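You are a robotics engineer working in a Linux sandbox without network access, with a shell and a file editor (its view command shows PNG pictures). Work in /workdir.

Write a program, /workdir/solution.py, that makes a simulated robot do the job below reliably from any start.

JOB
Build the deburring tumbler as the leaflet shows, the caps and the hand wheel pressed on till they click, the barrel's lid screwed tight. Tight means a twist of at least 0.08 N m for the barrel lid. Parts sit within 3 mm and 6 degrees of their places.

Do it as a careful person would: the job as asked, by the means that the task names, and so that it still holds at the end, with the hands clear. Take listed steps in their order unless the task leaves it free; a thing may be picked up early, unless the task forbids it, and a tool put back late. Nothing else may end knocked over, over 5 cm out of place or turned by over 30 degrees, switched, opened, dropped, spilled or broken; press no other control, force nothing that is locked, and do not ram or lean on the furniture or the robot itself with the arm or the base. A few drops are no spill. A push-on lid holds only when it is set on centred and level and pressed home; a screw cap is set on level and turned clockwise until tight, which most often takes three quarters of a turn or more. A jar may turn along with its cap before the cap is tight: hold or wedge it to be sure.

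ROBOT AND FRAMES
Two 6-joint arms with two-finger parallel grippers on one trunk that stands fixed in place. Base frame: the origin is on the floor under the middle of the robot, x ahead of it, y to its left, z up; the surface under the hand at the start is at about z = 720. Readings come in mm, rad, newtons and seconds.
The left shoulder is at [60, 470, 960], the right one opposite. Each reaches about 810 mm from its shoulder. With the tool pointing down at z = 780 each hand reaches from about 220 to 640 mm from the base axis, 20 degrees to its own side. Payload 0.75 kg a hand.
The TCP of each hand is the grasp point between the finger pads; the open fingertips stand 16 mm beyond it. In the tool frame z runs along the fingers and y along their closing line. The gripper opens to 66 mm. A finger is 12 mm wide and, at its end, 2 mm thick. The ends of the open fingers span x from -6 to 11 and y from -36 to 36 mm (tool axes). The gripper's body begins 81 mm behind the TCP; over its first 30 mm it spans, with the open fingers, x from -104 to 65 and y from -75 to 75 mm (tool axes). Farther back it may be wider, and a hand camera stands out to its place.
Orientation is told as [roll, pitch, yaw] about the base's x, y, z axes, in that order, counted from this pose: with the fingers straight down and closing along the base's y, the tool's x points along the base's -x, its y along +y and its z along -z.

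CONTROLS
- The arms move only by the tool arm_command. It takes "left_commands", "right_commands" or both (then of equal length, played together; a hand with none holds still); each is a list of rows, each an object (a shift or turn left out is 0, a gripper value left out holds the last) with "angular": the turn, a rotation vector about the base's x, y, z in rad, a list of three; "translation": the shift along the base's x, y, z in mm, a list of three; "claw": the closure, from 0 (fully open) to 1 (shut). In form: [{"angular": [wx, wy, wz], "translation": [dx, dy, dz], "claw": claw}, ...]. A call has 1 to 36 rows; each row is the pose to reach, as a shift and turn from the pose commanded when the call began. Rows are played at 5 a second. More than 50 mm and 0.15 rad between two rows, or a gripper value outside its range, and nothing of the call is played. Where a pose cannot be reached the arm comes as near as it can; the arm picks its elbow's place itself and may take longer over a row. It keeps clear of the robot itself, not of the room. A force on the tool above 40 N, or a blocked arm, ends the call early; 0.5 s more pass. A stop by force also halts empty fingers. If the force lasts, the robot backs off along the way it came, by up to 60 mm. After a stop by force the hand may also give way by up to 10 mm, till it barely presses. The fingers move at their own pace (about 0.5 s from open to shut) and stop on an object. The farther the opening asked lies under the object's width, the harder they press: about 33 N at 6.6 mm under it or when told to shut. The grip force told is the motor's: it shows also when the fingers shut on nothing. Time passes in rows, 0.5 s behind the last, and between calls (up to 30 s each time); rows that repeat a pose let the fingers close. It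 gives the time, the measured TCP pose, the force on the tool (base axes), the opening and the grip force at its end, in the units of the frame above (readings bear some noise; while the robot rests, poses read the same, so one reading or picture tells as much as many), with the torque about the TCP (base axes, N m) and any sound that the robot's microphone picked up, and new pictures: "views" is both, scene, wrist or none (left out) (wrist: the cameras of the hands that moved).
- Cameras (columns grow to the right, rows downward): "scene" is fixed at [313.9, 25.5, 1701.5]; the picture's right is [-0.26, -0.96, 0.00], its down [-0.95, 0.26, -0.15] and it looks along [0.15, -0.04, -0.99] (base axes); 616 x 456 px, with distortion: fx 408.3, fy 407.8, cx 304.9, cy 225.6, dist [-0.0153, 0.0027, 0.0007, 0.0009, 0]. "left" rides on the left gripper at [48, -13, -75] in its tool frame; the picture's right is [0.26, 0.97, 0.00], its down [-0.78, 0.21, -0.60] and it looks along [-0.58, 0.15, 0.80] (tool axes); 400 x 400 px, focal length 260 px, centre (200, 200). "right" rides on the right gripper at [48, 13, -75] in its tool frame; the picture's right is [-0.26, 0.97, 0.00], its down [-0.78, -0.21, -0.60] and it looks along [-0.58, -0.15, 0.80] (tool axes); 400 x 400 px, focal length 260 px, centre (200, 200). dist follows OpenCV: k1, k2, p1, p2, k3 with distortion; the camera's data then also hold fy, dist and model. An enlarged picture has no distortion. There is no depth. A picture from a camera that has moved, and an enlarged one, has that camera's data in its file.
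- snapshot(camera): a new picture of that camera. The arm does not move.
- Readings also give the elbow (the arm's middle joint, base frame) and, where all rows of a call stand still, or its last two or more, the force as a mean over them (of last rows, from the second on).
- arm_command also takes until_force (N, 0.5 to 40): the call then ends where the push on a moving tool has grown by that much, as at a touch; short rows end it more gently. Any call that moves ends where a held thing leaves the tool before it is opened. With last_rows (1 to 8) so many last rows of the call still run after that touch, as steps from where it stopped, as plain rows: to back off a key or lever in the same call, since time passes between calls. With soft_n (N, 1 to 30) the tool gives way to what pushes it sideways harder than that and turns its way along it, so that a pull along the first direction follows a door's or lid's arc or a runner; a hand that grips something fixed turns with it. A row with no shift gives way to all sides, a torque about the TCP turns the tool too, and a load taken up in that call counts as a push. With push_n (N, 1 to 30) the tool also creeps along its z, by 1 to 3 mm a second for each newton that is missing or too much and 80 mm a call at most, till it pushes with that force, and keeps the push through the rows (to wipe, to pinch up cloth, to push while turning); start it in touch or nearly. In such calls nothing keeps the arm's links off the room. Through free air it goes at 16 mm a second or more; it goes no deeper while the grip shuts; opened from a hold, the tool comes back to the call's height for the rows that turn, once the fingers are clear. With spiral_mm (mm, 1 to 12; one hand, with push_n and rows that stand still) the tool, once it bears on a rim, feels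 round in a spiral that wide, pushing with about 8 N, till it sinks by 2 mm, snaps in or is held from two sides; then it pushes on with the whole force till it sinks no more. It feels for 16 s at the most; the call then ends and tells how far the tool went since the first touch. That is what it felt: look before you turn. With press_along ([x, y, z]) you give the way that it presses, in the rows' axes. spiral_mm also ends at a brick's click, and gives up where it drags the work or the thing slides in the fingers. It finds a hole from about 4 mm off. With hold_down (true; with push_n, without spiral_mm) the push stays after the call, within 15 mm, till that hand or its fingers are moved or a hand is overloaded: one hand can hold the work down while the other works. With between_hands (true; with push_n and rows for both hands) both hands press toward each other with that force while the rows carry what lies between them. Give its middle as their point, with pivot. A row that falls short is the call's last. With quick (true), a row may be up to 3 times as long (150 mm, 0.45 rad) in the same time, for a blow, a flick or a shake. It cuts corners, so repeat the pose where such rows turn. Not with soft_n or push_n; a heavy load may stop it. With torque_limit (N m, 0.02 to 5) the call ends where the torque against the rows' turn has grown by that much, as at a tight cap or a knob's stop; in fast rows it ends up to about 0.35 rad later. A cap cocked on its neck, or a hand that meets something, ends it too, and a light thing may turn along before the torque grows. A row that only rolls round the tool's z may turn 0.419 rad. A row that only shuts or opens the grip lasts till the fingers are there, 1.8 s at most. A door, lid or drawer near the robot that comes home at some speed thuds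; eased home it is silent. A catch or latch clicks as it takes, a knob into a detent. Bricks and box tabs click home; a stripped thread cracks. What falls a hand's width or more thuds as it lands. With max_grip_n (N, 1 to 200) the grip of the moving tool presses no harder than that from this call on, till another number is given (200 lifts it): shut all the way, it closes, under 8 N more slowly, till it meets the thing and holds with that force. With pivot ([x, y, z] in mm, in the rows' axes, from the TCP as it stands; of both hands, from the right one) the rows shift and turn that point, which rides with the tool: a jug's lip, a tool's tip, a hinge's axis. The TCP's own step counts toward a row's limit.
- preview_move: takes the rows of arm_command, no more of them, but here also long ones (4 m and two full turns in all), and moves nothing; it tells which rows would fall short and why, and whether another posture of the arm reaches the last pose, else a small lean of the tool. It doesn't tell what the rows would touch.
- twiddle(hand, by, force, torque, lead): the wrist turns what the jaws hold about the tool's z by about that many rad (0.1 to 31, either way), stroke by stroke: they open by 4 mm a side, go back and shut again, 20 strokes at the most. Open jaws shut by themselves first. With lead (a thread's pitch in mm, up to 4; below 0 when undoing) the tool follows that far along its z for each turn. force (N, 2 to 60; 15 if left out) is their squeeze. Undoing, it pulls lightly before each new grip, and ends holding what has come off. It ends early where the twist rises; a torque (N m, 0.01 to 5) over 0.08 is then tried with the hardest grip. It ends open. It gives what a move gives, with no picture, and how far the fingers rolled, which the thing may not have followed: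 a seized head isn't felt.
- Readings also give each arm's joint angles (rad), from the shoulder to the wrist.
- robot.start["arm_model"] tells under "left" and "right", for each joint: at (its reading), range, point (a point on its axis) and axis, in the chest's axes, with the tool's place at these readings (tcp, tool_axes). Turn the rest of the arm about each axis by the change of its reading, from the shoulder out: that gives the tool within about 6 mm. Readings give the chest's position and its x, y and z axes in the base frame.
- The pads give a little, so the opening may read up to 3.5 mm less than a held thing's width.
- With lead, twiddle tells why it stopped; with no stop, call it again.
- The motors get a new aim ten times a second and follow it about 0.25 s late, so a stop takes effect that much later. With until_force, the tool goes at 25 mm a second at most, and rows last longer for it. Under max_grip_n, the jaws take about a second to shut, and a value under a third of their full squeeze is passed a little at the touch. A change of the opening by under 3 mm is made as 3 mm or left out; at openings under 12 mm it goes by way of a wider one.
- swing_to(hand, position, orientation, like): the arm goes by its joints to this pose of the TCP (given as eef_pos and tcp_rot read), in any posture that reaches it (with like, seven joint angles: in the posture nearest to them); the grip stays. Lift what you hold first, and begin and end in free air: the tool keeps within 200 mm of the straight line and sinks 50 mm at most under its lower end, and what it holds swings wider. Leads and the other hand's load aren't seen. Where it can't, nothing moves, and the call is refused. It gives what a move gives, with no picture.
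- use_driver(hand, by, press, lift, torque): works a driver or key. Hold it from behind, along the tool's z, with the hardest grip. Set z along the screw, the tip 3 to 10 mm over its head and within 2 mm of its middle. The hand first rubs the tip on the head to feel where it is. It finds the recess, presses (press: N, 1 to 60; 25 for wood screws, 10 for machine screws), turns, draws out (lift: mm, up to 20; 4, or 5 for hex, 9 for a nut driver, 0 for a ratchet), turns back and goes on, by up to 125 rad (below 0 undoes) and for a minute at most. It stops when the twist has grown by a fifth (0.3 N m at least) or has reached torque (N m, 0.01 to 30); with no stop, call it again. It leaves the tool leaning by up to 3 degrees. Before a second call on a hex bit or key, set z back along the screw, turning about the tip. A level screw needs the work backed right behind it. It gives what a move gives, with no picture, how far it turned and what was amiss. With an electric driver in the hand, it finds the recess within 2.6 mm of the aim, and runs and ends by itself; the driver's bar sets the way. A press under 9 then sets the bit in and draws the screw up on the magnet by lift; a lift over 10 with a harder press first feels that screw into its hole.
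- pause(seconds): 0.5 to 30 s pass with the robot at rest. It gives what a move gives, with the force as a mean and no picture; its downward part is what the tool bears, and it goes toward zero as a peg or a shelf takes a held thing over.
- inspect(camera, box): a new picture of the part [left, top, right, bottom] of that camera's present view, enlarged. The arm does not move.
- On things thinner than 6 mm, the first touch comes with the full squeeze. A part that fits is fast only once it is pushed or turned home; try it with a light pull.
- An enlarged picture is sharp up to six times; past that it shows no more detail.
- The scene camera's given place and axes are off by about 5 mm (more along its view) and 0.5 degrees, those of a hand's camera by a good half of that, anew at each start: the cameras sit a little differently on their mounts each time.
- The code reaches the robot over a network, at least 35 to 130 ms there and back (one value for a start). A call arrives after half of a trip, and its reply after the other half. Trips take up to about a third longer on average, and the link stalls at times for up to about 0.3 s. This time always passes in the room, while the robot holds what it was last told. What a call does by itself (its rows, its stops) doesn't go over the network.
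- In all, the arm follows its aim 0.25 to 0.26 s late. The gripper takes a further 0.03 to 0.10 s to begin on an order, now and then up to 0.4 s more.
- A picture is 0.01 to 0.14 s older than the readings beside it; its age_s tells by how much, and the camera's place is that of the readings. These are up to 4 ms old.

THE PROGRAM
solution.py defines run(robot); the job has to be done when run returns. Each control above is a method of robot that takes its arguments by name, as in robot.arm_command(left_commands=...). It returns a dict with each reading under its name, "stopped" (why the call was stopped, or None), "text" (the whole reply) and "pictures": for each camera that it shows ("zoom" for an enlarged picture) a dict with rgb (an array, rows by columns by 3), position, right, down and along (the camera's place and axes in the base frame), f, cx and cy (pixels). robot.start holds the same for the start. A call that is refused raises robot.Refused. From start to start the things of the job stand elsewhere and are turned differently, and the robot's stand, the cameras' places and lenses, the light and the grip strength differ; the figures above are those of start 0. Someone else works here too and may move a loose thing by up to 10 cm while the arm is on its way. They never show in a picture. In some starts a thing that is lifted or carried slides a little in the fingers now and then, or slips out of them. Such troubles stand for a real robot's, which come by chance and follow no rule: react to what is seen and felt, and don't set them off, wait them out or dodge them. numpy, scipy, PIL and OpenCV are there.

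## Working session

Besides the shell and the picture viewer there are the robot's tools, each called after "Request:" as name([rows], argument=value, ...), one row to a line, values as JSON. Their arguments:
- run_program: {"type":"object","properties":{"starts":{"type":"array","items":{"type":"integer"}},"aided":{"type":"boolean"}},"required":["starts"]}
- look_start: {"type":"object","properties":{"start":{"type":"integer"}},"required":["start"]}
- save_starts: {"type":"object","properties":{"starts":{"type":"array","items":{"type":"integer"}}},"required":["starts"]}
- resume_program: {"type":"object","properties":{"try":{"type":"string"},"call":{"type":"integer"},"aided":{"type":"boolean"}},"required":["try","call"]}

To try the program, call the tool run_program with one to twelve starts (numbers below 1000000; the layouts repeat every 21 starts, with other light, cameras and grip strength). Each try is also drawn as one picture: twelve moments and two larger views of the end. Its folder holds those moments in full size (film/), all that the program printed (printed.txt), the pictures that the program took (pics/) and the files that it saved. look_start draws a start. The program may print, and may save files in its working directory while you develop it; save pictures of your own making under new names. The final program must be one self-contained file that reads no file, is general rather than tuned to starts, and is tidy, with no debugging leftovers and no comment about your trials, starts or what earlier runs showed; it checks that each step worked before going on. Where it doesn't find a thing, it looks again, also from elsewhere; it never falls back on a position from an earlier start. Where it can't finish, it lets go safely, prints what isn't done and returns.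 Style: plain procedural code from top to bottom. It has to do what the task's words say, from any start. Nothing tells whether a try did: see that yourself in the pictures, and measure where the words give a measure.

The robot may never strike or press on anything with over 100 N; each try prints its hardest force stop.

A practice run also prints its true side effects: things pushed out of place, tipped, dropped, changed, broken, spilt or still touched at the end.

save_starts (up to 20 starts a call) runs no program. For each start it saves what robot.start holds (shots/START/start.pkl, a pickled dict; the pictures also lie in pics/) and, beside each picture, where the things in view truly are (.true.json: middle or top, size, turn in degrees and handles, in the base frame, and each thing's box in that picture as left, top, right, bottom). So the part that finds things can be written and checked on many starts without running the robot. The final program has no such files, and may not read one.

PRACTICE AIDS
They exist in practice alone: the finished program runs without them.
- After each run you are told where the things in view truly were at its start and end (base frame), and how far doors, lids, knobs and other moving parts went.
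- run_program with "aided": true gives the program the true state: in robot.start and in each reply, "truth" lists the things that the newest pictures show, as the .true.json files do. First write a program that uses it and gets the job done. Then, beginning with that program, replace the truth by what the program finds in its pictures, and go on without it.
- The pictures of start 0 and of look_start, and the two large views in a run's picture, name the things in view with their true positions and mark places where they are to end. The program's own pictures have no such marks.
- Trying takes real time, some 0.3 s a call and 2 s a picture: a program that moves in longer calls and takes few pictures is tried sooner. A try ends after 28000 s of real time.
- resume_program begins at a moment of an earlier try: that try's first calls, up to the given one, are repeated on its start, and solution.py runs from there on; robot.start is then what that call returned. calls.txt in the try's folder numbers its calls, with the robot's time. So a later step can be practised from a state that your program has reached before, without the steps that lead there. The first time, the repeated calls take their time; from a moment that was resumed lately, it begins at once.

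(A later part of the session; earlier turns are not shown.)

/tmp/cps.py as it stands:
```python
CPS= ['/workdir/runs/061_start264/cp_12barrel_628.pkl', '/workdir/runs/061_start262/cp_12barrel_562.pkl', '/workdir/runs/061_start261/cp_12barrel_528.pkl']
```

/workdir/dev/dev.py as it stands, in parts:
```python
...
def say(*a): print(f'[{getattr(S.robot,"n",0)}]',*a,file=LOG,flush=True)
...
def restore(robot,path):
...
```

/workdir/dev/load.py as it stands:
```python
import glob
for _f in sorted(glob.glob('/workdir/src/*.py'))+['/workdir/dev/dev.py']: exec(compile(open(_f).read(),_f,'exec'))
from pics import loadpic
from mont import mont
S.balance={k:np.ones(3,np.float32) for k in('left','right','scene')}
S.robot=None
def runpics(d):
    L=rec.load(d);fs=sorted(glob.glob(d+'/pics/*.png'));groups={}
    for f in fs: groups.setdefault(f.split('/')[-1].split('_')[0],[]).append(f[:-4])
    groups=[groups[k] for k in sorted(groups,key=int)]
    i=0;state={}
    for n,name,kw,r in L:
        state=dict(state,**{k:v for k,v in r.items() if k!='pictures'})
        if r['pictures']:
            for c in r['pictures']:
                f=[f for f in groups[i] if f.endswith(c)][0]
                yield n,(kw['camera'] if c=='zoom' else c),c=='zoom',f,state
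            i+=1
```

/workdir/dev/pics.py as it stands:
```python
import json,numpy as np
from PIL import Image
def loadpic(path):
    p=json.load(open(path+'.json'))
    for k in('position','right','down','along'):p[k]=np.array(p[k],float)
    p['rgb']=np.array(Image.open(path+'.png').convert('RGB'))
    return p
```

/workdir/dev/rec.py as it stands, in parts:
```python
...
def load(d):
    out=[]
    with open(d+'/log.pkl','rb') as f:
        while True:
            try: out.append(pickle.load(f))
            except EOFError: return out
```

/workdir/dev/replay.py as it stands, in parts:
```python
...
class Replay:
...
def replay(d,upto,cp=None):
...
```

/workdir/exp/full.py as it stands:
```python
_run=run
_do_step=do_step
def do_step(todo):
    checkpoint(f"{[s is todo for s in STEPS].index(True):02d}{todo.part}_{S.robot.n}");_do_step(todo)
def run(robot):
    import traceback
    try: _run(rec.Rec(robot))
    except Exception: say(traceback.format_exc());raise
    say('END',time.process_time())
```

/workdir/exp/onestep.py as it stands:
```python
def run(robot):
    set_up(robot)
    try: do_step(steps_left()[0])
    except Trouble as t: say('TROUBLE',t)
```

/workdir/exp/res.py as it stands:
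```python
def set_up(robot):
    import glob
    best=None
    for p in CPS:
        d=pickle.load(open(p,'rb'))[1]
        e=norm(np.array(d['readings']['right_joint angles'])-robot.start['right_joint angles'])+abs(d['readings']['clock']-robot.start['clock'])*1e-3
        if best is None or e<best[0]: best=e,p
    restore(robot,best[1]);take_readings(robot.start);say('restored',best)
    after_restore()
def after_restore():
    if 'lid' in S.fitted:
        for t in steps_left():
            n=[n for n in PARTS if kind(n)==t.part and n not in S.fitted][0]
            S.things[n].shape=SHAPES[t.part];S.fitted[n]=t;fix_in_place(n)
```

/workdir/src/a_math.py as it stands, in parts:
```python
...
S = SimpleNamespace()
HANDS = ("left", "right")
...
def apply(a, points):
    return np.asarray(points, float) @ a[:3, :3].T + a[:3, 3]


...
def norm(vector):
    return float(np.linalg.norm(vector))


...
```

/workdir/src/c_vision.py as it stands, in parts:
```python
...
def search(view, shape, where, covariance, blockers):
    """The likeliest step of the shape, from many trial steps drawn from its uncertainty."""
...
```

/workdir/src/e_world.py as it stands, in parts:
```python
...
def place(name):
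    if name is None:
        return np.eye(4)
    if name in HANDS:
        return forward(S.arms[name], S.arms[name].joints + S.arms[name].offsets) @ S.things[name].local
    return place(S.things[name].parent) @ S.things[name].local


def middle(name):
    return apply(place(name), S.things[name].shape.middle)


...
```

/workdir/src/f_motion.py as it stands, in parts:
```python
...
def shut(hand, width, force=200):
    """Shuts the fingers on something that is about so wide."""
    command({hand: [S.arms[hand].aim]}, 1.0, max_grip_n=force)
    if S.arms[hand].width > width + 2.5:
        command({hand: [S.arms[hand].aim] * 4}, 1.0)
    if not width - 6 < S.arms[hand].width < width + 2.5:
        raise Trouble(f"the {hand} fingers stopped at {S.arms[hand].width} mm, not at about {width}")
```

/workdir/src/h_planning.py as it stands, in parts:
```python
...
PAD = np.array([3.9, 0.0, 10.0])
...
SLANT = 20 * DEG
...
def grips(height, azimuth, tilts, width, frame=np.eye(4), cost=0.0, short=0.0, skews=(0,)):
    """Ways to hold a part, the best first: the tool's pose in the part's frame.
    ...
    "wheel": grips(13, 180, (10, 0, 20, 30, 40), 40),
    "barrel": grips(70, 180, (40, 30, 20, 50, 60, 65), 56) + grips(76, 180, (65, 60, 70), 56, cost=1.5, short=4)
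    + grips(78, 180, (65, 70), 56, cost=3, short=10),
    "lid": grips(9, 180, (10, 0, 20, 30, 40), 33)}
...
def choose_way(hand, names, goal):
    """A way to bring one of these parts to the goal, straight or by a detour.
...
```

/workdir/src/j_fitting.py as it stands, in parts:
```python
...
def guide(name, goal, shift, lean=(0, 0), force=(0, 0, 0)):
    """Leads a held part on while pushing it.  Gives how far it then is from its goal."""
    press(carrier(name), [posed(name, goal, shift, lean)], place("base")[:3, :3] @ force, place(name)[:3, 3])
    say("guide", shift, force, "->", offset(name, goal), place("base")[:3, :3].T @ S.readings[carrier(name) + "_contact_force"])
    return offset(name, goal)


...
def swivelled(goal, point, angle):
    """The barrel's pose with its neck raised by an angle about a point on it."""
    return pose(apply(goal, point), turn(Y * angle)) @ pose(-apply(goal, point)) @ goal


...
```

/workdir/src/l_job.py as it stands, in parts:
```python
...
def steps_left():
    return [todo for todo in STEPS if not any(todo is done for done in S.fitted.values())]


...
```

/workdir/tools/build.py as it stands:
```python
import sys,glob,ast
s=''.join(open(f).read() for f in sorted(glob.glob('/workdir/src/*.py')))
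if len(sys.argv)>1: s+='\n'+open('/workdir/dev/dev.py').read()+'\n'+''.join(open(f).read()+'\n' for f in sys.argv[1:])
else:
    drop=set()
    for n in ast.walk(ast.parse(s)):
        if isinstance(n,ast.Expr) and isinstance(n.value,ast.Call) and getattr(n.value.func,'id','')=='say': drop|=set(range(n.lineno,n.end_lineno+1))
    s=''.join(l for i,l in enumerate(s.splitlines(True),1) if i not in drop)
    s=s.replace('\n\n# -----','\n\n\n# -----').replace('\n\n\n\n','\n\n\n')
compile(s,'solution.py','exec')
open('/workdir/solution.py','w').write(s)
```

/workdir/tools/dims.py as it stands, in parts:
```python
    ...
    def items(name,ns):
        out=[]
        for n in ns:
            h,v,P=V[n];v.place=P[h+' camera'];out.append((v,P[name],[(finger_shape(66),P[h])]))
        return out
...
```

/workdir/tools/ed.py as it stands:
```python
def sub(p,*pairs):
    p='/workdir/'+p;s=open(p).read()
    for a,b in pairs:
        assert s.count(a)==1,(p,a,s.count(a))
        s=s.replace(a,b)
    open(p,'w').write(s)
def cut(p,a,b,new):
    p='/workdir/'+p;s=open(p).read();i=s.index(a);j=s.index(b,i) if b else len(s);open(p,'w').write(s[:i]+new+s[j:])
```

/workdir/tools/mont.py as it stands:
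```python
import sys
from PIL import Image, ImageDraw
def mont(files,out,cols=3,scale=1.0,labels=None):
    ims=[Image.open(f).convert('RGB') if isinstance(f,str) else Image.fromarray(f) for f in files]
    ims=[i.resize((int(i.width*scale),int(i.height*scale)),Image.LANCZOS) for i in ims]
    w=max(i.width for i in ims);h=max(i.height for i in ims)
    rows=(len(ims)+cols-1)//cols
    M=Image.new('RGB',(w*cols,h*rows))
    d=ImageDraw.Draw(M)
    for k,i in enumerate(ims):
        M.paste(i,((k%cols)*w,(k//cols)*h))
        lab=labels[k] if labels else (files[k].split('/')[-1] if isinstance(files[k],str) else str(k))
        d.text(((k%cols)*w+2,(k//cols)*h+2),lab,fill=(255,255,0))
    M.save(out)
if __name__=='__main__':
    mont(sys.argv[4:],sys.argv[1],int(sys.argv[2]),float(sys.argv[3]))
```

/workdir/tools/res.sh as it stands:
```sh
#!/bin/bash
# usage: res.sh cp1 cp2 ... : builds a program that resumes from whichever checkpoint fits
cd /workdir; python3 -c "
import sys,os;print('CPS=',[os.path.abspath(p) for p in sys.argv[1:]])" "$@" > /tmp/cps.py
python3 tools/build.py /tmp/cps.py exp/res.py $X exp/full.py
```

```bash
cd /workdir && for r in 064_start274 064_start275 064_start281 061_start252; do echo "== $r"; n=$(grep -n "left the tool" runs/$r/dev.txt | head -1 | cut -d: -f1); sed -n "$((n-14)),$((n+60))p" runs/$r/dev.txt | grep -v "obs \|in place\|\] track \|checkpoint" | cut -c1-190 | head -16; done
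```

```text
== 064_start274
[523] hold wheel True [ 2.04  0.03 -0.29  0.02  0.13  0.01]
[524] guide [1. 0. 0.] (0, 0, 0) -> [ 1.16 -0.81  0.38] [-0.99 -0.3  -6.8 ]
[524] poise [ 1.16 -0.81  0.38]
[528] done wheel TRUE hand wheel [ 99.7 -21.9  47. ] yaw 135.0 tilt 90 base [491.0, -110.0, 730.0] -135.0
[528] ==== take barrel left True 56 3.1 [-176.     16.2    -0.05   -0.      0.01  -61.53]
[541] hold barrel True [-1.98  0.02  0.3   0.02 -0.08 -0.06]
[542]    !! stopped in row 6 (left hand): the held thing left the tool; the commanded pose is now the measured one ['stopped in row 6 (left hand): the held thing left the tool; the commanded
[542] TROUBLE the left arm did not get there: stopped in row 6 (left hand): the held thing left the tool; the commanded pose is now the measured one
[543] TROUBLE in put_back it has slipped out of the fingers
[557] tracked barrel 1.56 [-134.33   17.32   28.84  -79.82  -45.16  -99.  ] TRUE tumbler barrel [-110.3   58.    38. ] yaw 25.0 tilt 77 base [491.0, -110.0, 730.0] -135.0
[557] survey [('barrel', '[-134.33   17.32   28.84  -79.82  -45.16  -99.  ]'), ('lid', '[ 143.39  119.85   -0.06   -0.01   -0.03 -106.4 ]')]
[557] ==== take barrel right True 56 6.2 [-134.33   17.32   28.84  -79.82  -45.16  -99.  ]
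[568] hold barrel True [ 0.71  0.24 -0.4  -0.16  0.63  0.16]
[570] hold barrel True [ 0.45  0.29 -0.22 -0.2   0.41  0.2 ]
[578] ==== take barrel right False 56 1.1 [ -91.64 -137.51    0.09   -0.03   -0.01    8.  ]
[590] hold barrel True [ 0.79 -0.17 -1.53  0.01  0.51 -0.03]
== 064_start275
[598] hold wheel True [ 0.85  0.01 -1.25  0.02 -0.43  0.01]
[599] guide [1. 0. 0.] (0, 0, 0) -> [ 0.62 -0.18  1.08] [-0.42  0.57  1.3 ]
[602] poise [ 0.79 -0.36  0.63]
[606] done wheel TRUE hand wheel [ 99.7 -21.9  47. ] yaw 135.0 tilt 90 base [491.0, -110.0, 730.0] -135.0
[606] ==== take barrel right True 56 3.3 [-147.41   21.81   -0.06   -0.      0.04  -90.64]
[616] hold barrel True [ 0.59 -0.17 -0.76  0.02  0.08 -0.04]
[617]    !! stopped in row 9 (right hand): the held thing left the tool; the commanded pose is now the measured one ['stopped in row 9 (right hand): the held thing left the tool; the command
[617] TROUBLE the right arm did not get there: stopped in row 9 (right hand): the held thing left the tool; the commanded pose is now the measured one
[620] TROUBLE in put_back it has slipped out of the fingers
[634] tracked barrel 1.69 [-132.7  -108.01   27.98   42.71  -82.46   42.73] TRUE tumbler barrel [-160.5 -146.4   28. ] yaw 10.0 tilt 90 base [491.0, -110.0, 730.0] -135.0
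[634] survey [('barrel', '[-132.7  -108.01   27.98   42.71  -82.46   42.73]'), ('lid', '[155.43  81.04   0.01   0.    -0.02 -95.94]')]
[634] ==== take barrel left True 56 3.3 [-132.7  -108.01   27.98   42.71  -82.46   42.73]
[647] hold barrel True [-0.72 -0.48 -1.11  0.09  0.19 -0.36]
[649] hold barrel True [-1.44 -0.37  4.49  0.16 -4.08 -0.32]
[656] ==== take barrel right False 56 1.5 [   0.39 -139.68    0.      0.01   -0.02 -100.74]
[667] hold barrel True [ 0.44  0.05 -2.49 -0.03  0.48  0.11]
== 064_start281
[564] 16 14.85 [-1.53 -0.41  3.02] [-17.4, -15.8, 0.3] [12.5, 2.2, 18.5]
[571] hold wheel True [ 0.65 -0.   -0.94  0.01 -0.04  0.01]
[572] guide [1. 0. 0.] (0, 0, 0) -> [ 1.04 -0.3   0.24] [-4.95  0.01  0.2 ]
[572] poise [ 1.04 -0.3   0.24]
[576] done wheel TRUE hand wheel [ 99.7 -20.5  47. ] yaw 135.0 tilt 90 base [491.0, -110.0, 730.0] -135.0
[576] ==== take barrel left True 56 3.4 [-162.38   11.07   -0.06    0.11   -0.04  -75.  ]
[586]    !! stopped in row 5 (left hand): the held thing left the tool; the commanded pose is now the measured one ['stopped in row 5 (left hand): the held thing left the tool; the commanded
[586] TROUBLE the left arm did not get there: stopped in row 5 (left hand): the held thing left the tool; the commanded pose is now the measured one
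[589] hold barrel False [-0.55  0.   -0.6   0.    0.23 -0.  ]
[592] hold barrel False [-0.55  0.   -0.59  0.    0.23 -0.  ]
[611] survey [('barrel', '[-163.02   19.14   -0.05    0.12   -0.03  -85.31]'), ('lid', '[114.8  146.82   0.04   0.02  -0.02 -82.67]')]
[611] ==== take barrel left True 56 3.5 [-163.02   19.14   -0.05    0.12   -0.03  -85.31]
[622] hold barrel True [ 0.07 -0.11 -0.37  0.06  0.3  -0.11]
[624] hold barrel True [ 0.28 -0.13 -0.59  0.08  0.48 -0.15]
[631] ==== take barrel right False 56 1.4 [   0.77 -142.37    0.02    0.02   -0.02 -100.14]
[644] hold barrel True [-0.03  0.31 -1.78 -0.07  0.39  0.34]
== 061_start252
[514] hold wheel True [ 3.4  -0.01 -0.65  0.   -0.6   0.  ]
[515] guide [1. 0. 0.] (0, 0, 0) -> [-0.36  0.09  0.35] [-1.98  0.44 -4.  ]
[518] poise [0.2  0.23 0.35]
[522] done wheel TRUE hand wheel [ 98.3 -20.5  47. ] yaw 135.0 tilt 90 base [491.0, -110.0, 730.0] -135.0
[522] ==== take barrel left True 56 5.1 [-192.38   40.46   -0.05   -0.04    0.03  142.36]
[538] hold barrel True [-1.94  0.25 -0.51 -0.07  0.01  0.15]
[539]    !! stopped in row 8 (left hand): the held thing left the tool; the commanded pose is now the measured one ['heard: thud', 'stopped in row 8 (left hand): the held thing left the tool
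[539] TROUBLE the left arm did not get there: stopped in row 8 (left hand): the held thing left the tool; the commanded pose is now the measured one
[540] TROUBLE in put_back it has slipped out of the fingers
[554] tracked barrel 1.58 [-125.99   39.42   27.97  -57.97  -75.82  -57.96] TRUE tumbler barrel [-139.3   85.6   28. ] yaw 59.0 tilt 90 base [491.0, -110.0, 730.0] -135.0
[554] survey [('barrel', '[-125.99   39.42   27.97  -57.97  -75.82  -57.96]'), ('lid', '[  98.47  157.96   -0.02    0.01   -0.02 -128.82]')]
[554] TROUBLE no grip takes the barrel to its place
[565] tracked barrel 1.61 [-125.88   39.41   27.97  -57.96  -75.82  -57.96] TRUE tumbler barrel [-139.3   85.6   28. ] yaw 59.0 tilt 90 base [491.0, -110.0, 730.0] -135.0
[565] survey [('barrel', '[-125.88   39.41   27.97  -57.96  -75.82  -57.96]'), ('lid', '[  98.53  157.98   -0.02    0.01   -0.02 -128.83]')]
[565] TROUBLE no grip takes the barrel to its place
[576] tracked barrel 1.61 [-125.81   39.51   27.96  -58.02  -75.79  -58.02] TRUE tumbler barrel [-139.3   85.6   28. ] yaw 59.0 tilt 90 base [491.0, -110.0, 730.0] -135.0
```

```bash
cd /workdir && cat > /tmp/slips.py <<'EOF'
import glob,re,collections
C=collections.Counter();T=collections.Counter();N=0
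for f in sorted(glob.glob('/workdir/runs/0[4-9]*start*/dev.txt')):
    L=open(f).read().split('\n')
    if any('restored' in l for l in L[:3]) or len(L)<300: continue
    N+=1;cur=None;k=0
    for l in L:
        m=re.search(r'==== take (\w+)( \d)? (\w+) (\w+)',l)
        if m: cur=(m[1],m[4]);T[cur]+=1;k+=1;n0=int(l[1:l.index(']')])
        if 'TROUBLE' in l and 'put_back' not in l and('left the tool' in l or 'has slipped' in l or 'has slid' in l):
            C[cur+('slid' if 'has slid' in l else 'out',)]+=1;print(f.split('/')[-2],cur,k,int(l[1:l.index(']')])-n0,l[l.index('TROUBLE')+8:][:40],end=' | ')
print();print(N,T);print(C)
EOF
python3 /tmp/slips.py | fold -w 220 | tail -30
```

```text
040_start44 ('pan', 'False') 1 41 the pan has slid in the fingers | 040_start44 ('block', 'False') 6 13 the block 3 has slid in the fingers | 050_start79 ('barrel', 'True') 18 10 the left arm did not get there: stopped  
| 054_start205 ('cap', 'False') 14 48 the cap 2 has slid in the fingers | 054_start205 ('cap', 'False') 17 41 the cap 4 has slid in the fingers | 054_start205 ('cap', 'False') 18 47 the cap 1 has slid in the fingers | 05
4_start205 ('cap', 'False') 19 43 the cap 1 has slid in the fingers | 054_start205 ('cap', 'False') 20 68 the cap 1 has slid in the fingers | 054_start206 ('pan', 'False') 5 12 the pan has slid in the fingers | 054_start
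210 ('block', 'False') 3 14 the block 2 has slid in the fingers | 054_start213 ('pan', 'False') 1 12 the pan has slid in the fingers | 055_start220 ('block', 'False') 9 13 the block 2 has slid in the fingers | 055_start2
20 ('barrel', 'False') 19 11 the right arm did not get there: stopped | 056_start226 ('barrel', 'True') 16 10 the left arm did not get there: stopped  | 056_start226 ('barrel', 'False') 18 14 the right arm did not get th
ere: stopped | 056_start227 ('pan', 'False') 2 14 the pan has slid in the fingers | 057_start243 ('block', 'False') 8 13 the block 2 has slid in the fingers | 061_start252 ('barrel', 'True') 16 17 the left arm did not ge
t there: stopped  | 061_start268 ('block', 'False') 4 13 the block 4 has slid in the fingers | 064_start274 ('barrel', 'True') 17 14 the left arm did not get there: stopped  | 064_start275 ('block', 'False') 9 14 the blo
ck 3 has slid in the fingers | 064_start275 ('barrel', 'True') 19 11 the right arm did not get there: stopped | 064_start281 ('barrel', 'True') 19 10 the left arm did not get there: stopped  | 
86 Counter({('cap', 'False'): 354, ('block', 'False'): 352, ('block', 'True'): 296, ('pan', 'False'): 97, ('drive', 'False'): 88, ('idle', 'False'): 86, ('wheel', 'False'): 85, ('lid', 'False'): 84, ('lid', 'True'): 82, 
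('barrel', 'True'): 81, ('barrel', 'False'): 78, ('cap', 'True'): 31, ('pan', 'True'): 6, ('drive', 'True'): 1})
Counter({('block', 'False', 'slid'): 6, ('barrel', 'True', 'out'): 6, ('cap', 'False', 'slid'): 5, ('pan', 'False', 'slid'): 4, ('barrel', 'False', 'out'): 2})
```

```bash
cd /workdir && grep -n "shut(\|max_grip" src/*.py | cut -c1-170; ls; ls bak | tr '\n' ' '; grep -n "shut(hand, grip.width" bak/src_*/i_handling.py | cut -c1-170
```

```text
src/f_motion.py:171:def shut(hand, width, force=200):
src/f_motion.py:173:    command({hand: [S.arms[hand].aim]}, 1.0, max_grip_n=force)
src/i_handling.py:72:    shut(hand, grip.width, 18 if name == "barrel" else 200)
src/j_fitting.py:124:    shut("left", 18)
src/j_fitting.py:233:    shut("right", 56)
src/j_fitting.py:290:        shut("right", 56, 14)
bak
calib.pkl
dev
exp
pics
runs
shots
solution.py
src
start0
tools
truth0.pkl
v
solution_final1.py src_0300 src_0340 src_037 src_0430 src_0520 src_0615 src_0754 src_2100 src_2200 src_2300 src_2400 bak/src_037/i_handling.py:57:    shut(hand, grip.width, 18 if name == "barrel" else 200)
bak/src_0615/i_handling.py:56:    shut(hand, grip.width)
bak/src_0754/i_handling.py:61:    shut(hand, grip.width)
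bak/src_2100/i_handling.py:60:    shut(hand, grip.width, 18 if name == "barrel" else 200)
bak/src_2200/i_handling.py:60:    shut(hand, grip.width, 18 if name == "barrel" else 200)
bak/src_2300/i_handling.py:60:    shut(hand, grip.width, 18 if name == "barrel" else 200)
bak/src_2400/i_handling.py:72:    shut(hand, grip.width, 18 if name == "barrel" else 200)
```

```bash
cd /workdir && cat > /tmp/t4.py <<'EOF'
exec(open('/workdir/dev/load.py').read())
for d in ['050_start79','055_start220','056_start226','061_start252','064_start274','064_start275','064_start281']:
    L=rec.load('runs/'+d)
    for i,(n,name,kw,q) in enumerate(L):
        if q.get('stopped') and 'left the tool' in q['stopped']:
            h='left' if '(left' in q['stopped'] else 'right'
            print('==',d)
            for n,name,kw,q in L[i-3:i+2]:
                t=[x for x in q.get('truth') or [] if x['name']=='tumbler barrel']
                print(n,name,len(kw.get(h+'_commands',[])),kw.get('max_grip_n'),round(q.get('clock',0),1),q.get(h+'_eef_pos'),q.get(h+'_grip_width'),q.get(h+'_grip_force'),t and (t[0]['centre'],t[0].get('tilt')),(q.get('stopped') or '')[:18])
EOF
python3 /tmp/t4.py 2>&1 | cut -c1-170
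```

```text
== 050_start79
571 arm_command 5 None 697.5 [595.8, -6.1, 797.7] 65.8 0.2 ([604.0, -3.0, 769.0], 0) 
572 snapshot 0 None 0 None None None ([604.0, -3.0, 769.0], 0) 
573 arm_command 1 18 698.9 [597.1, -6.0, 798.6] 55.2 16.2 ([605.0, -3.0, 769.0], 0) 
574 arm_command 4 None 701.8 [596.8, -5.5, 828.9] 24.4 16.3 ([608.0, -6.0, 769.0], 0) stopped in row 4 (
575 arm_command 2 None 702.7 [596.8, -5.5, 828.9] 24.4 15.9 ([608.0, -6.0, 769.0], 0) 
== 055_start220
604 arm_command 1 None 787.6 [449.4, 47.4, 791.3] 66.1 0.0 ([456.0, 54.0, 769.0], 0) 
605 snapshot 0 None 0 None None None ([456.0, 54.0, 769.0], 0) 
606 arm_command 1 18 789.3 [448.6, 48.2, 791.2] 55.2 15.7 ([456.0, 54.0, 769.0], 0) 
607 arm_command 4 None 791.3 [448.5, 48.7, 821.0] 40.9 0.0 ([455.0, 55.0, 769.0], 0) stopped in row 4 (
608 arm_command 0 None 792.3 [448.4, 48.7, 820.3] 25.5 16.0 ([455.0, 54.0, 769.0], 0) 
== 056_start226
516 arm_command 5 None 656.7 [596.3, -6.0, 798.1] 66.1 0.1 ([604.0, -3.0, 769.0], 0) 
517 snapshot 0 None 0 None None None ([604.0, -3.0, 769.0], 0) 
518 arm_command 1 18 658.2 [597.3, -7.2, 799.1] 55.3 15.7 ([605.0, -4.0, 770.0], 0) 
519 arm_command 4 None 661.2 [597.2, -6.4, 827.6] 25.2 15.0 ([605.0, -4.0, 769.0], 0) stopped in row 4 (
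520 arm_command 2 None 662.2 [597.2, -6.4, 827.6] 25.2 15.6 ([605.0, -4.0, 769.0], 0) 
== 056_start226
579 arm_command 1 None 727.5 [473.4, 25.9, 795.9] 66.1 0.0 ([456.0, 54.0, 769.0], 0) 
580 snapshot 0 None 0 None None None ([456.0, 54.0, 769.0], 0) 
581 arm_command 1 18 729.0 [473.7, 25.6, 795.2] 55.3 16.4 ([456.0, 54.0, 769.0], 0) 
582 arm_command 4 None 731.1 [472.7, 25.4, 825.9] 30.4 0.1 ([457.0, 52.0, 769.0], 0) stopped in row 4 (
583 arm_command 0 None 732.1 [472.4, 25.2, 824.5] 25.2 16.1 ([455.0, 53.0, 769.0], 0) 
== 061_start252
536 arm_command 1 18 750.2 [643.7, -3.2, 798.3] 55.4 15.6 ([656.0, -2.0, 770.0], 0) 
537 arm_command 5 None 751.8 [642.3, -3.1, 826.5] 55.4 15.9 ([653.0, -3.0, 797.0], 0) 
538 snapshot 0 None 0 None None None ([653.0, -3.0, 797.0], 0) 
539 arm_command 13 None 755.5 [527.3, 0.8, 883.7] 5.2 0.0 ([650.0, -72.0, 748.0], 90) stopped in row 8 (
540 arm_command 2 None 756.6 [527.5, 0.9, 883.9] 0.0 12.3 ([650.0, -72.0, 748.0], 90) 
== 064_start274
539 arm_command 1 18 714.6 [623.6, 8.3, 795.3] 55.2 16.0 ([629.0, 3.0, 770.0], 0) 
540 arm_command 5 None 716.2 [624.4, 8.8, 823.9] 55.2 15.8 ([629.0, 4.0, 798.0], 0) 
541 snapshot 0 None 0 None None None ([629.0, 4.0, 798.0], 0) 
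542 arm_command 12 None 719.5 [551.0, 11.7, 886.3] 7.7 0.1 ([610.0, -73.0, 758.0], 77) stopped in row 6 (
543 arm_command 2 None 720.5 [551.0, 11.7, 886.2] 0.0 9.0 ([610.0, -73.0, 758.0], 77) 
== 064_start275
614 arm_command 1 18 772.0 [606.5, -21.5, 797.6] 55.2 15.4 ([611.0, -20.0, 769.0], 0) 
615 arm_command 4 None 773.4 [606.2, -21.6, 824.4] 55.2 15.5 ([611.0, -21.0, 795.0], 1) 
616 snapshot 0 None 0 None None None ([610.0, -21.0, 795.0], 1) 
617 arm_command 13 None 776.9 [445.7, 10.4, 883.4] 15.9 0.1 ([501.0, 107.0, 748.0], 90) stopped in row 9 (
618 arm_command 0 None 778.0 [446.0, 10.2, 883.4] 0.0 9.6 ([501.0, 107.0, 748.0], 90) 
== 064_start281
583 arm_command 5 None 771.5 [612.3, 5.3, 794.4] 65.9 0.1 ([614.0, -3.0, 769.0], 0) 
584 snapshot 0 None 0 None None None ([614.0, -3.0, 769.0], 0) 
585 arm_command 1 18 772.9 [612.6, 5.4, 794.5] 55.2 17.6 ([615.0, -2.0, 769.0], 0) 
586 arm_command 5 None 776.0 [612.0, 6.9, 824.0] 24.8 17.8 ([613.0, 0.0, 769.0], 0) stopped in row 5 (
587 arm_command 2 None 777.0 [612.0, 7.0, 823.9] 24.8 17.5 ([613.0, 0.0, 769.0], 0) 
```

```bash
cd /workdir && sed -n 150,337p src/j_fitting.py
```

```text
    brace_roller()
    points, rests = (apply(place("left"), PAD), place(name)[:3, 3]), [place(hand) for hand in HANDS]
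    wishes = [S.arms[hand].wish for hand in HANDS]
    for force in range(2, 32, 2):
        side = min(force, 10.5)
        down = min(3 + force / 2 + 0.7 * (force - side), 23)
        reply = push_together(([side, 0, -down], [-force, 0, -1]), points, rests)
        say(force, down, offset(name, goal), S.readings["right_contact_force"], S.readings["left_contact_force"])
        if clicked() or reply["stopped"] or norm(offset(name, goal)) > 7 \
                or max(norm(reply[hand + "_contact_force"]) for hand in HANDS) > 35:
            break
    for hand, wish in zip(HANDS, wishes):
        S.arms[hand].wish = wish
    push_together(np.zeros((2, 3)), points, [place(hand) for hand in HANDS])
    relax("left")
    set_claw("left", 28)
    move("left", backed(place("left"), 45))
    park("left")
    if clicked() and look("right", "base") and find_held(name, hand_view("right")):
        poise(name, goal, X)
    return clicked()


def swivelled(goal, point, angle):
    """The barrel's pose with its neck raised by an angle about a point on it."""
    return pose(apply(goal, point), turn(Y * angle)) @ pose(-apply(goal, point)) @ goal


def lay_barrel(name, goal):
    """The barrel comes down bottom first, then swivels in the fingers till it lies flat."""
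    heel, pads, goal = [-23, 0, 0], apply(inverse(S.things[name].local), PAD), shifted(goal, -X)
    hover(name, swivelled(goal, heel, SLANT), np.array([0, 0, 7]), (0, 0))
    guide(name, swivelled(goal, heel, SLANT), [0, 0, 0])
    rotation = place("right")[:3, :3]
    way = [pose(apply(place("base") @ swivelled(goal, heel, angle), pads) - rotation @ PAD, rotation)
           for angle in np.linspace(SLANT, 0, 4)[1:]]
    for part in (way[:2], way[2:]):
        press("right", part, -2 * Z, apply(place("right"), PAD))
        say("swivel", apply(inverse(place("base")) @ place("right"), PAD) - apply(goal, pads), S.readings["right_contact_force"])
    press("right", [shifted(way[-1], -Z)], -5 * Z, apply(place("right"), PAD))
    miss = apply(inverse(place("base")) @ place("right"), PAD) - apply(goal, pads)
    say("swivel", miss, S.readings["right_contact_force"])
    settle(name, "right", inverse(place("right")) @ place("base") @ shifted(goal, X * miss[0]), spread([0.5, 0.5, 1.5], 1))
    return miss[2] < 3


# ---------------------------------------------------------------- the lid
# The left hand holds the lid still, and the right hand turns the barrel into it, stroke by stroke.  Meanwhile the
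# barrel is kept just clear of the rollers, since a push down on it wedges them apart and tips the blocks.

CLEAR = np.array([-0.8, 0, 1.7])


def roll_pose(roll):
    """The right hand at the barrel, rolled about the barrel's axis."""
    return backed(place("base") @ pose([10, 0, AXIS + 0.7], turn(X * roll * DEG)) @ grips(0, 180, (18,), 56)[0].tool, 1.0)


def roll_hand(start, end):
    follow("right", straight("right", S.arms["right"].wish, [roll_pose(roll) for roll in np.linspace(start, end, 5)]), 12)


def face_barrel():
    """The right hand goes over the barrel on the rollers.  Gives how far the barrel's ends are from their places."""
    travel("right", backed(roll_pose(0), 45), claw=0.0)
    view = hand_view("right")
    observe(view, "base")
    if not seen(view, "barrel", 0.4, [stirred("barrel", spread(size, size)) for size in (0.7, 2.5)]):
        raise Trouble("the barrel is not seen on the rollers")
    ends = [[0, 0, 0], [0, 0, LID_HOME]]
    say("barrel", offset("barrel", BARREL), (apply(inverse(place("base")) @ place("barrel"), ends) - apply(BARREL, ends))[1], true("barrel"))
    return apply(inverse(place("base")) @ place("barrel"), ends) - apply(BARREL, ends)


def hold_barrel():
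    """Keeps the barrel between the flanges, just clear of the rollers."""
    trim(carrier("barrel"), posed("barrel", BARREL, CLEAR), 1.0, 3)
    say("held", offset("barrel", BARREL), true("barrel"))


def grip_barrel():
    move("right", roll_pose(0), 8)
    trim("right", roll_pose(0), 0.7)
    shut("right", 56)
    adopt("barrel", "right")
    shake("barrel", spread([0.3, 1, 0.5], [1, 0.3, 1]))
    look("right", "base", "barrel")
    say("grip", offset("barrel", BARREL))
    guide("barrel", BARREL, CLEAR)
    hold_barrel()
    relax("right")


def set_lid(name, goal):
    """Hooks the lid's near edge over the neck, and pushes the lid on."""
    way = goal[:3, 0]
    look("left", "barrel", name)
    mouth = pose(apply(inverse(place("base")) @ place("barrel"), [0, 0, 98]), goal[:3, :3])
    say("mouth", mouth[:3, 3])
    leaning = pose(mouth[:3, 3], turn(np.cross(way, X) * 10 * DEG) @ goal[:3, :3])
    poise(name, leaning, 3.5 * way - 5 * X)
    guide(name, leaning, 3.5 * way + 3 * X, force=X)
    guide(name, leaning, -1.5 * way + 3 * X, force=2 * X - 3 * way)
    guide(name, mouth, -0.5 * way + 7 * X, force=3 * X)
    if guide(name, mouth, 7 * X, force=3 * X)[0] > 3.5:
        return True
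    guide(name, mouth, -8 * X)
    return False


def lid_height():
    """How far the lid's rim is from the barrel's bottom, as the left camera sees it."""
    loosen("barrel", spread([0.1, 0.1, 0.5], [0.1, 0.1, 0]))
    shake("lid", spread(0.1, [0.2, 1, 0.2]))
    view = snapshot("left")
    observe(view, "base")
    if not seen(view, "barrel"):
        raise Trouble("the barrel is not in line with the lid")
    return -S.things["barrel"].local[2, 3]


def twist():
    """The torque between the hands, about the barrel's axis."""
    return place("base")[:3, 0] @ np.subtract(S.readings["right_wrist_torque"], S.readings["left_wrist_torque"]) / 2


def tighten():
    """Turns the barrel till the lid is drawn home and the twist rises.  Tells whether it came to that."""
    settle("barrel", "lid", pose([0, 0, -90], turn(Z * 45 * DEG)), spread([0.3, 0.3, 2.5], [0.5, 0.5, 0]))
    rolls, heights, twists = np.linspace(22, -22, 4), [], []
    relax("left")
    for stroke in range(36):
        set_claw("right", 64)
        heights.append(lid_height())
        home = heights[-1] < LID_HOME + 2.5 or heights[0] - heights[-1] > 3.5
        say("height", heights[-1], offset("barrel", BARREL))
        if stroke > 7 and heights[-8] - heights[-1] < 0.5:
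            return False
        hold_barrel()
        roll_hand(rolls[-1] if stroke else 0, rolls[0])
        shut("right", 56, 14)
        twists.append([])
        for start, end in zip(rolls, rolls[1:]):
            roll_hand(start, end)
            twists[-1].append(twist())
            say("twist", twists[-1][-1])
            free = np.median([earlier[len(twists[-1]) - 1] for earlier in twists[:-1]] + [0.18])
            if home and twists[-1][-1] > free + 0.17:
                return True
    return False


def finish_lid():
    """Tightens the lid, and lets go with both hands."""
    S.carried.pop("left", None)
    tight = tighten()
    set_claw("right", 66)
    height = lid_height()
    say("final height", height, tight)
    hold_barrel()
    move("right", backed(place("right"), 45))
    set_claw("left", 48)
    settle("barrel", "base", BARREL, spread([0.7, 0.7, 2], [1, 1, 0]))
    settle("lid", "barrel", pose([0, 0, height], turn(-Z * 45 * DEG)), spread([0.2, 0.2, 0.3], [0.3, 0.3, 0]))
    move("left", backed(place("left"), 45))
    park("left")
    return tight


def screw_lid(name, goal):
    way = goal[:3, 0]
    hover(name, goal, -20 * X + 2 * way, (0, 0), way)
    face_barrel()
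    grip_barrel()
    if not any(set_lid(name, goal) for _ in range(3)):
        let_go("barrel", "base", 66)
        park("right")
        return False
    return finish_lid()


def screw_lid_on(name, goal):
    """Goes on with a lid that is on the neck already."""
    put(name, "base", place("base") @ shifted(goal, offset(name, goal)), spread(1, 1))
    grasp(name, "left", FITTING_GRIPS["lid"][0])
    face_barrel()
    move("right", roll_pose(0), 8)
    return finish_lid()
```

```bash
cd /workdir && cat > /tmp/slips2.py <<'EOF'
import glob,re,collections,numpy as np
out=collections.defaultdict(list);runs=collections.defaultdict(list);N=0
for f in sorted(glob.glob('/workdir/runs/05[4-7]*start*/dev.txt')+glob.glob('/workdir/runs/06[14]*start*/dev.txt')):
    L=open(f).read().split('\n')
    if any('restored' in l for l in L[:3]) or len(L)<300: continue
    N+=1;prev=None
    for l in L:
        m=re.search(r'==== take (\w+)( \d)? (\w+) (\w+)',l)
        if m: cur=m[1];prev=np.zeros(6);k=0
        if re.search(r'\] (guide|hover|poise)',l): prev=None
        if 'left the tool' in l and 'TROUBLE' in l: runs[f.split('/')[-2][4:]].append(cur+':OUT')
        m=re.search(r'\] hold \w+( \d)? True \[(.*)\]',l)
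        if m and prev is not None:
            v=np.array(m[2].split(),float);d=v-prev;s=np.hypot(d[0],d[2])
            if s>(4.5 if k==0 else 2) : out[cur].append((k,round(float(s),1),round(float(d[4]))));runs[f.split('/')[-2][4:]].append(f'{cur}:{s:.0f}')
            prev=v;k+=1
print(N,len(runs))
for k,v in runs.items(): print(k,' '.join(v))
EOF
python3 /tmp/slips2.py | cut -c1-200
```

```text
66 25
start205 pan:6
start206 pan:7 pan:2 pan:10 pan:5
start210 block:3 block:4
start213 pan:20
start219 block:2 idle:3 cap:3
start220 block:7 barrel:OUT
start222 block:4
start223 pan:5 idle:3
start226 block:3 barrel:OUT barrel:8 barrel:OUT
start227 pan:6 block:3 block:3 lid:2
start231 pan:2
start232 wheel:2 barrel:2
start234 pan:3 cap:2
start240 drive:2
start243 block:19
start246 block:6 cap:7 barrel:2
start252 block:2 wheel:3 barrel:OUT
start268 block:4 block:2 block:3 barrel:7
start269 cap:2 barrel:5
start270 cap:3
start273 block:5 block:3
start274 barrel:OUT
start275 block:7 barrel:OUT barrel:6
start280 block:3
start281 barrel:OUT barrel:2
```

```bash
cd /workdir && sed -n 1,62p src/j_fitting.py; python3 - <<'EOF'
exec(open('/workdir/tools/ed.py').read())
sub('src/i_handling.py',('shut(hand, grip.width, 18 if name == "barrel" else 200)','shut(hand, grip.width)'))
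sub('src/j_fitting.py',
('''    """The barrel comes down bottom first, then swivels in the fingers till it lies flat."""''','''    """The barrel comes down bottom first, then swivels in a lighter grip till it lies flat."""'''),
('''np.array([0, 0, 7]), (0, 0))
    guide(name, swivelled(goal, heel, SLANT), [0, 0, 0])
''','''np.array([0, 0, 7]), (0, 0))
    shut("right", 56, 18)
    say("light", S.readings["right_grip_force"], S.readings["right_grip_width"])
    guide(name, swivelled(goal, heel, SLANT), [0, 0, 0])
'''))
sub('src/h_planning.py',
('''    "barrel": grips(70, 180, (40, 30, 20, 50, 60, 65), 56) + grips(76, 180, (65, 60, 70), 56, cost=1.5, short=4)
    + grips(78, 180, (65, 70), 56, cost=3, short=10),''',
'''    "barrel": grips(58, 180, (60, 55, 65), 56) + grips(70, 180, (40, 30, 20, 50, 60, 65), 56, cost=0.7)
    + grips(76, 180, (65, 60, 70), 56, cost=2.2, short=4) + grips(78, 180, (65, 70), 56, cost=3.7, short=10),'''))
EOF
cat > /tmp/t5.py <<'EOF'
exec(open('/workdir/dev/replay.py').read())
import sys
for cp in sorted(glob.glob('runs/064*/cp_12barrel*')+glob.glob('runs/061*/cp_12barrel*')):
    d=cp.rsplit('/',1)[0]
    if cp!=min(glob.glob(d+'/cp_12barrel*')): continue
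    r=Replay.__new__(Replay)
    class R: pass
    restore(R(),cp)
    todo=steps_left()[0];goal=place('base')@todo.coming
    p=choose_way('right',['barrel'],goal)
    print(d[5:],[round(norm((middle('barrel')-S.arms[h].shoulder)[:2])) for h in HANDS],p.hand,round(p.effort,1),apply(p.grip.tool,PAD).round(),round(np.degrees(np.arccos(-p.grip.tool[2,2]))))
EOF
python3 /tmp/t5.py 2>&1 | tail -25 | cut -c1-150
```

```text
# ---------------------------------------------------------------- fitting parts
# A part is lowered leaning and a little beside its place, so that one edge dips in.  It is then slid along till
# that edge meets its wall, where the rest follows.  Shifts, leans (degrees) and forces are in the base's axes.

def posed(name, goal, shift, lean=(0, 0)):
    """The tool's pose that holds a part so far from its goal, with its top leaning toward x and y."""
    rotation = turn(np.array([-lean[1], lean[0], 0]) * DEG)
    return tool_for(name, place("base") @ pose(goal[:3, 3] + shift, rotation @ goal[:3, :3]))


def offset(name, goal):
    return (inverse(place("base")) @ place(name))[:3, 3] - goal[:3, 3]


def hover(name, goal, shift, lean, way=Z):
    """Brings a held part to just before its place, and looks at both."""
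    hand = carrier(name)
    travel(hand, posed(name, goal, shift + way * 22, lean))
    check_hold(name, hand_view(hand))
    move(hand, posed(name, goal, shift + way * 3, lean))
    view = hand_view(hand)
    stir("base", spread([0.2, 0.2, 0], [0, 0, 0.1]))
    if not seen(view, "base", 0.3):
        check_table()
    check_hold(name, view)
    trim(hand, posed(name, goal, shift, lean), 1.2)
    say("hover", offset(name, goal))


def guide(name, goal, shift, lean=(0, 0), force=(0, 0, 0)):
    """Leads a held part on while pushing it.  Gives how far it then is from its goal."""
    press(carrier(name), [posed(name, goal, shift, lean)], place("base")[:3, :3] @ force, place(name)[:3, 3])
    say("guide", shift, force, "->", offset(name, goal), place("base")[:3, :3].T @ S.readings[carrier(name) + "_contact_force"])
    return offset(name, goal)


def poise(name, goal, shift, lean=(0, 0), above=0.0):
    """Brings a held part to an exact pose, by way of one a little higher."""
    guide(name, goal, np.array(shift) + Z * above, lean)
    trim(carrier(name), posed(name, goal, shift, lean), 0.8)
    say("poise", offset(name, goal))


def sink_pan(name, goal):
    lean = np.array([-2, -2.5])
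    hover(name, goal, np.array([6, 3.5, 15]), lean)
    guide(name, goal, [6, 3.5, 9], lean)
    guide(name, goal, [6, 3.5, 8], lean, [0, 0, -3])
    guide(name, goal, [4.2, -1.5, 7.5], lean, [0, -2.5, -3.5])
    for x in (-4.2, -6):
        if guide(name, goal, [x, -1.5, 7], lean, [-1, -2.5, -3.5])[0] > x + 3:
            break
    if guide(name, goal, [-2, -1, 3], lean / 2, [0, -1, -3.5])[2] > 7:
        return False
    return guide(name, goal, [0, 0, -1], force=[0, 0, -5])[2] < 2


def sink_block(name, goal):
    way, height = np.sign(goal[:3, 3]) * [-1, 1, 1], 11.1 - 0.8 * S.misses
    lean = way[:2] * [12, 8]
    hover(name, goal, way * [-3, -3, 16], lean)
061_start252 [758, 762] left 5.8 [ 0.  0. 70.] 65
061_start261 [725, 782] left 2.7 [ 0.  0. 58.] 60
061_start262 [739, 806] left 3.2 [ 0.  0. 58.] 60
061_start263 [784, 718] right 4.0 [ 0.  0. 70.] 50
061_start264 [814, 770] right 8.7 [10. -0. 78.] 65
061_start265 [759, 778] left 5.7 [ 0.  0. 70.] 65
061_start266 [765, 706] right 3.9 [ 0.  0. 70.] 40
061_start268 [721, 714] left 3.2 [ 0.  0. 58.] 65
061_start269 [732, 748] left 3.0 [ 0.  0. 58.] 60
061_start270 [739, 770] left 3.2 [ 0.  0. 58.] 60
061_start271 [828, 684] right 2.9 [ 0.  0. 66.] 74
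061_start272 [859, 760] right 6.2 [ 0.  0. 70.] 65
064_start273 [758, 762] left 5.9 [ 0.  0. 70.] 65
064_start274 [738, 736] left 3.3 [ 0.  0. 58.] 60
064_start275 [734, 713] right 4.0 [ 0.  0. 70.] 50
064_start276 [796, 729] right 3.8 [ 0.  0. 66.] 74
064_start277 [740, 743] left 3.5 [ 0.  0. 58.] 65
064_start278 [758, 767] left 5.5 [ 0.  0. 70.] 65
064_start279 [777, 721] right 4.0 [ 0.  0. 70.] 50
064_start280 [812, 717] right 3.7 [ 0.  0. 66.] 74
064_start281 [730, 728] left 3.3 [ 0.  0. 58.] 60
064_start282 [725, 783] left 2.7 [ 0.  0. 58.] 60
064_start283 [739, 805] left 3.3 [ 0.  0. 58.] 65
064_start284 [785, 717] right 4.0 [ 0.  0. 70.] 50
```

```bash
cd /workdir && ls runs/064_start282/cp_12* && X=exp/onestep.py tools/res.sh runs/064_start282/cp_12barrel_*.pkl
```

```text
runs/064_start282/cp_12barrel_531.pkl
```

Request:
resume_program(try="064_start282", call=531, aided=true)

```text
start 282: the program ran to its end; ended at 752 s after 48 calls; force stops 0; side effects: none; picture: runs/065_start282/film.png
truly, at the start (base frame, mm): chip pan middle [375.0, -38.0, 730.0], turned -149.0 degrees; bearing block middle [568.0, 115.0, 743.0], turned -160.0 degrees; bearing block middle [455.0, 80.0, 743.0], turned -139.0 degrees; bearing block middle [546.0, 16.0, 743.0], turned -127.0 degrees; bearing block middle [628.0, -33.0, 743.0], turned -157.0 degrees; drive roller middle [603.0, -135.0, 740.0], turned 131.0 degrees; idle roller middle [643.0, -166.0, 740.0], turned 131.0 degrees; tumbler barrel middle [648.0, 40.0, 769.0], turned 35.0 degrees; bearing cap middle [243.0, -228.0, 726.0], turned -135.0 degrees; bearing cap middle [261.0, -119.0, 726.0], turned -92.0 degrees; bearing cap middle [314.0, -274.0, 726.0], turned -122.0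 degrees; bearing cap middle [348.0, -176.0, 726.0], turned -150.0 degrees; hand wheel middle [398.0, -236.0, 729.0], turned 65.0 degrees; barrel lid middle [396.0, -336.0, 727.0], turned 32.0 degrees; tumbler base middle [491.0, -110.0, 730.0], turned -135.0 degrees; roller rest middle [627.0, -147.0, 731.0], turned -139.0 degrees
truly, at the end (base frame, mm): chip pan middle [491.0, -109.0, 740.0], turned -135.0 degrees; bearing block middle [527.0, -44.0, 753.0], turned -135.0 degrees; bearing block middle [558.0, -74.0, 753.0], turned -135.0 degrees; bearing block middle [456.0, -176.0, 753.0], turned -135.0 degrees; bearing block middle [426.0, -145.0, 753.0], turned -135.0 degrees; drive roller middle [468.0, -102.0, 767.0], turned 135.0 degrees; idle roller middle [507.0, -125.0, 767.0], turned 135.0 degrees; tumbler barrel middle [495.0, -106.0, 797.0], turned -45.0 degrees; bearing cap middle [456.0, -176.0, 773.0], turned 45.0 degrees; bearing cap middle [426.0, -145.0, 773.0], turned -135.0 degrees; bearing cap middle [558.0, -74.0, 773.0], turned 45.0 degrees; bearing cap middle [527.0, -44.0, 773.0], turned -135.0 degrees; hand wheel middle [405.0, -165.0, 767.0], turned 135.0 degrees; barrel lid middle [396.0, -336.0, 727.0], turned 32.0 degrees; tumbler base middle [491.0, -110.0, 730.0], turned -135.0 degrees; roller rest middle [626.0, -147.0, 731.0], turned -139.0 degrees
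```

```bash
cd /workdir && grep -v "obs \|in place" runs/065_start282/dev.txt | cut -c1-170 | head -24; echo; grep -A60 "==== take barrel right False" runs/064_start282/dev.txt | grep -v "obs \|in place" | cut -c1-170 | head -11
```

```text
[531] restored (9.999999999990905e-05, '/workdir/runs/064_start282/cp_12barrel_531.pkl')
[531] checkpoint 12barrel_531
[531] ==== take barrel left True 56 2.7 [-216.85    5.86   -0.07    0.09    0.02  -62.71]
[542] hold barrel True [-0.96 -0.08 -1.29  0.08  0.48 -0.15]
[544] hold barrel True [-0.77 -0.11 -1.44  0.11  0.56 -0.19]
[554] ==== take barrel right False 56 1.5 [   0.13 -140.6    -0.04    0.03    0.   -100.8 ]
[565] hold barrel True [ 1.26  0.17 -1.16 -0.04  0.63  0.17]
[567] hold barrel True [ 1.26  0.17 -1.09 -0.04  0.53  0.17]
[569] hold barrel True [ 1.3   0.15 -1.14 -0.03  0.54  0.16]
[570] hover [0.59 0.31 5.91]
[571] light 17.2 55.2
[572] guide [0, 0, 0] (0, 0, 0) -> [ 0.06 -0.42  0.65] [-2.26  0.31  2.4 ]
[573] swivel [ 3.8  -0.01  6.64] [-8.4, -7.8, 3.6]
[574] swivel [ 0.83 -0.14 -0.89] [-10.2, -7.8, 4.7]
[575] swivel [-0.01 -0.09 -1.06] [0.4, -0.9, 10.7]
[579] done barrel TRUE tumbler barrel [-5.7  0.  77. ] yaw -45.0 tilt 90 base [491.0, -110.0, 730.0] -135.0
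[579] END 4.77644891

[551] ==== take barrel right False 56 1.5 [   0.98 -140.45   -0.04    0.03    0.   -100.8 ]
[562] hold barrel True [ 0.63  0.07 -1.07 -0.02  0.38  0.11]
[564] hold barrel True [ 0.67  0.09 -1.   -0.03  0.23  0.12]
[566] hold barrel True [ 0.76  0.07 -1.1  -0.02  0.24  0.1 ]
[567] hover [ 0.46 -0.11  7.42]
[568] guide [0, 0, 0] (0, 0, 0) -> [ 0.55 -0.52  0.59] [ 1.69 -0.16  4.2 ]
[569] swivel [ 4.22 -0.27  5.97] [-6.1, -5.3, 2.7]
[570] swivel [ 1.31  0.11 -0.45] [-8.5, -6.7, 5.0]
[571] swivel [ 0.19  0.15 -1.04] [3.0, 1.4, 12.4]
[575] done barrel TRUE tumbler barrel [-5.7  0.  77. ] yaw -45.0 tilt 90 base [491.0, -110.0, 730.0] -135.0
[575] checkpoint 13lid_575
```

```bash
cd /workdir && cat > /tmp/t4.py <<'EOF'
exec(open('/workdir/dev/load.py').read())
for d,a,b,h in [('064_start281',587,600,'left'),('056_start226',583,592,'right')]:
    for n,name,kw,q in rec.load('runs/'+d):
        if a<=n<=b and name=='arm_command':
            t=[x for x in q.get('truth') or [] if x['name']=='tumbler barrel']
            print(n,q.get(h+'_eef_pos'),q.get(h+'_grip_width'),q.get(h+'_contact_force'),t and (t[0]['centre'],t[0].get('tilt')),(q.get('stopped') or '')[:28])
EOF
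python3 /tmp/t4.py 2>&1 | cut -c1-170; grep -n "width < 5" src/*.py
```

```text
587 [612.0, 7.0, 823.9] 24.8 [3.5, -1.1, -0.5] ([613.0, 0.0, 769.0], 0) 
588 [610.9, 7.6, 833.8] 24.8 [12.3, -10.6, -7.6] ([612.0, 1.0, 779.0], 0) 
591 [612.5, 4.7, 823.3] 24.8 [-8.3, 8.7, 5.1] ([614.0, -2.0, 769.0], 0) 
593 [617.9, -1.5, 822.5] 24.8 [-4.6, 3.7, 11.9] ([619.0, -8.0, 769.0], 0) 
594 [618.0, -1.4, 822.5] 24.6 [6.3, -6.5, 10.7] ([619.0, -8.0, 769.0], 0) 
595 [617.9, -1.6, 822.4] 24.6 [2.8, -3.3, 12.4] ([619.0, -8.0, 769.0], 0) 
596 [618.0, -1.4, 822.4] 24.6 [5.6, -5.3, 11.6] ([619.0, -8.0, 769.0], 0) 
597 [617.9, -1.4, 822.4] 24.6 [9.1, -8.1, 11.6] ([619.0, -8.0, 769.0], 0) 
598 [618.1, -1.1, 822.4] 24.6 [1.7, -2.9, 13.9] ([619.0, -8.0, 769.0], 0) 
599 [617.6, -1.7, 822.3] 24.6 [-2.6, 1.7, 14.2] ([619.0, -8.0, 769.0], 0) 
600 [617.7, -1.1, 817.9] 24.8 [-5.0, 4.6, 16.4] ([619.0, -8.0, 769.0], 0) 
583 [472.4, 25.2, 824.5] 25.2 [-0.1, -0.9, 0.0] ([455.0, 53.0, 769.0], 0) 
584 [472.3, 25.2, 824.4] 25.2 [-0.5, 0.7, -0.8] ([455.0, 53.0, 769.0], 0) 
585 [471.4, 24.4, 835.0] 25.2 [6.4, 8.0, -9.6] ([454.0, 52.0, 779.0], 0) 
588 [474.2, 27.3, 824.4] 25.2 [-5.7, -6.6, 7.5] ([457.0, 56.0, 769.0], 0) 
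590 [478.8, 31.8, 821.7] 25.5 [-4.6, -7.3, 17.0] ([461.0, 60.0, 769.0], 0) 
591 [478.8, 31.8, 821.7] 25.5 [2.7, 3.4, 10.8] ([461.0, 60.0, 769.0], 0) 
592 [478.8, 31.8, 821.7] 25.5 [0.2, 1.1, 15.0] ([461.0, 60.0, 769.0], 0) 
src/i_handling.py:117:    if S.arms[hand].width < 5:
src/i_handling.py:171:    if S.arms[hand].width < 5:
```

```bash
cd /workdir && python3 tools/build.py exp/full.py && cp -r src bak/src_0200
```

```text
(no output)
```

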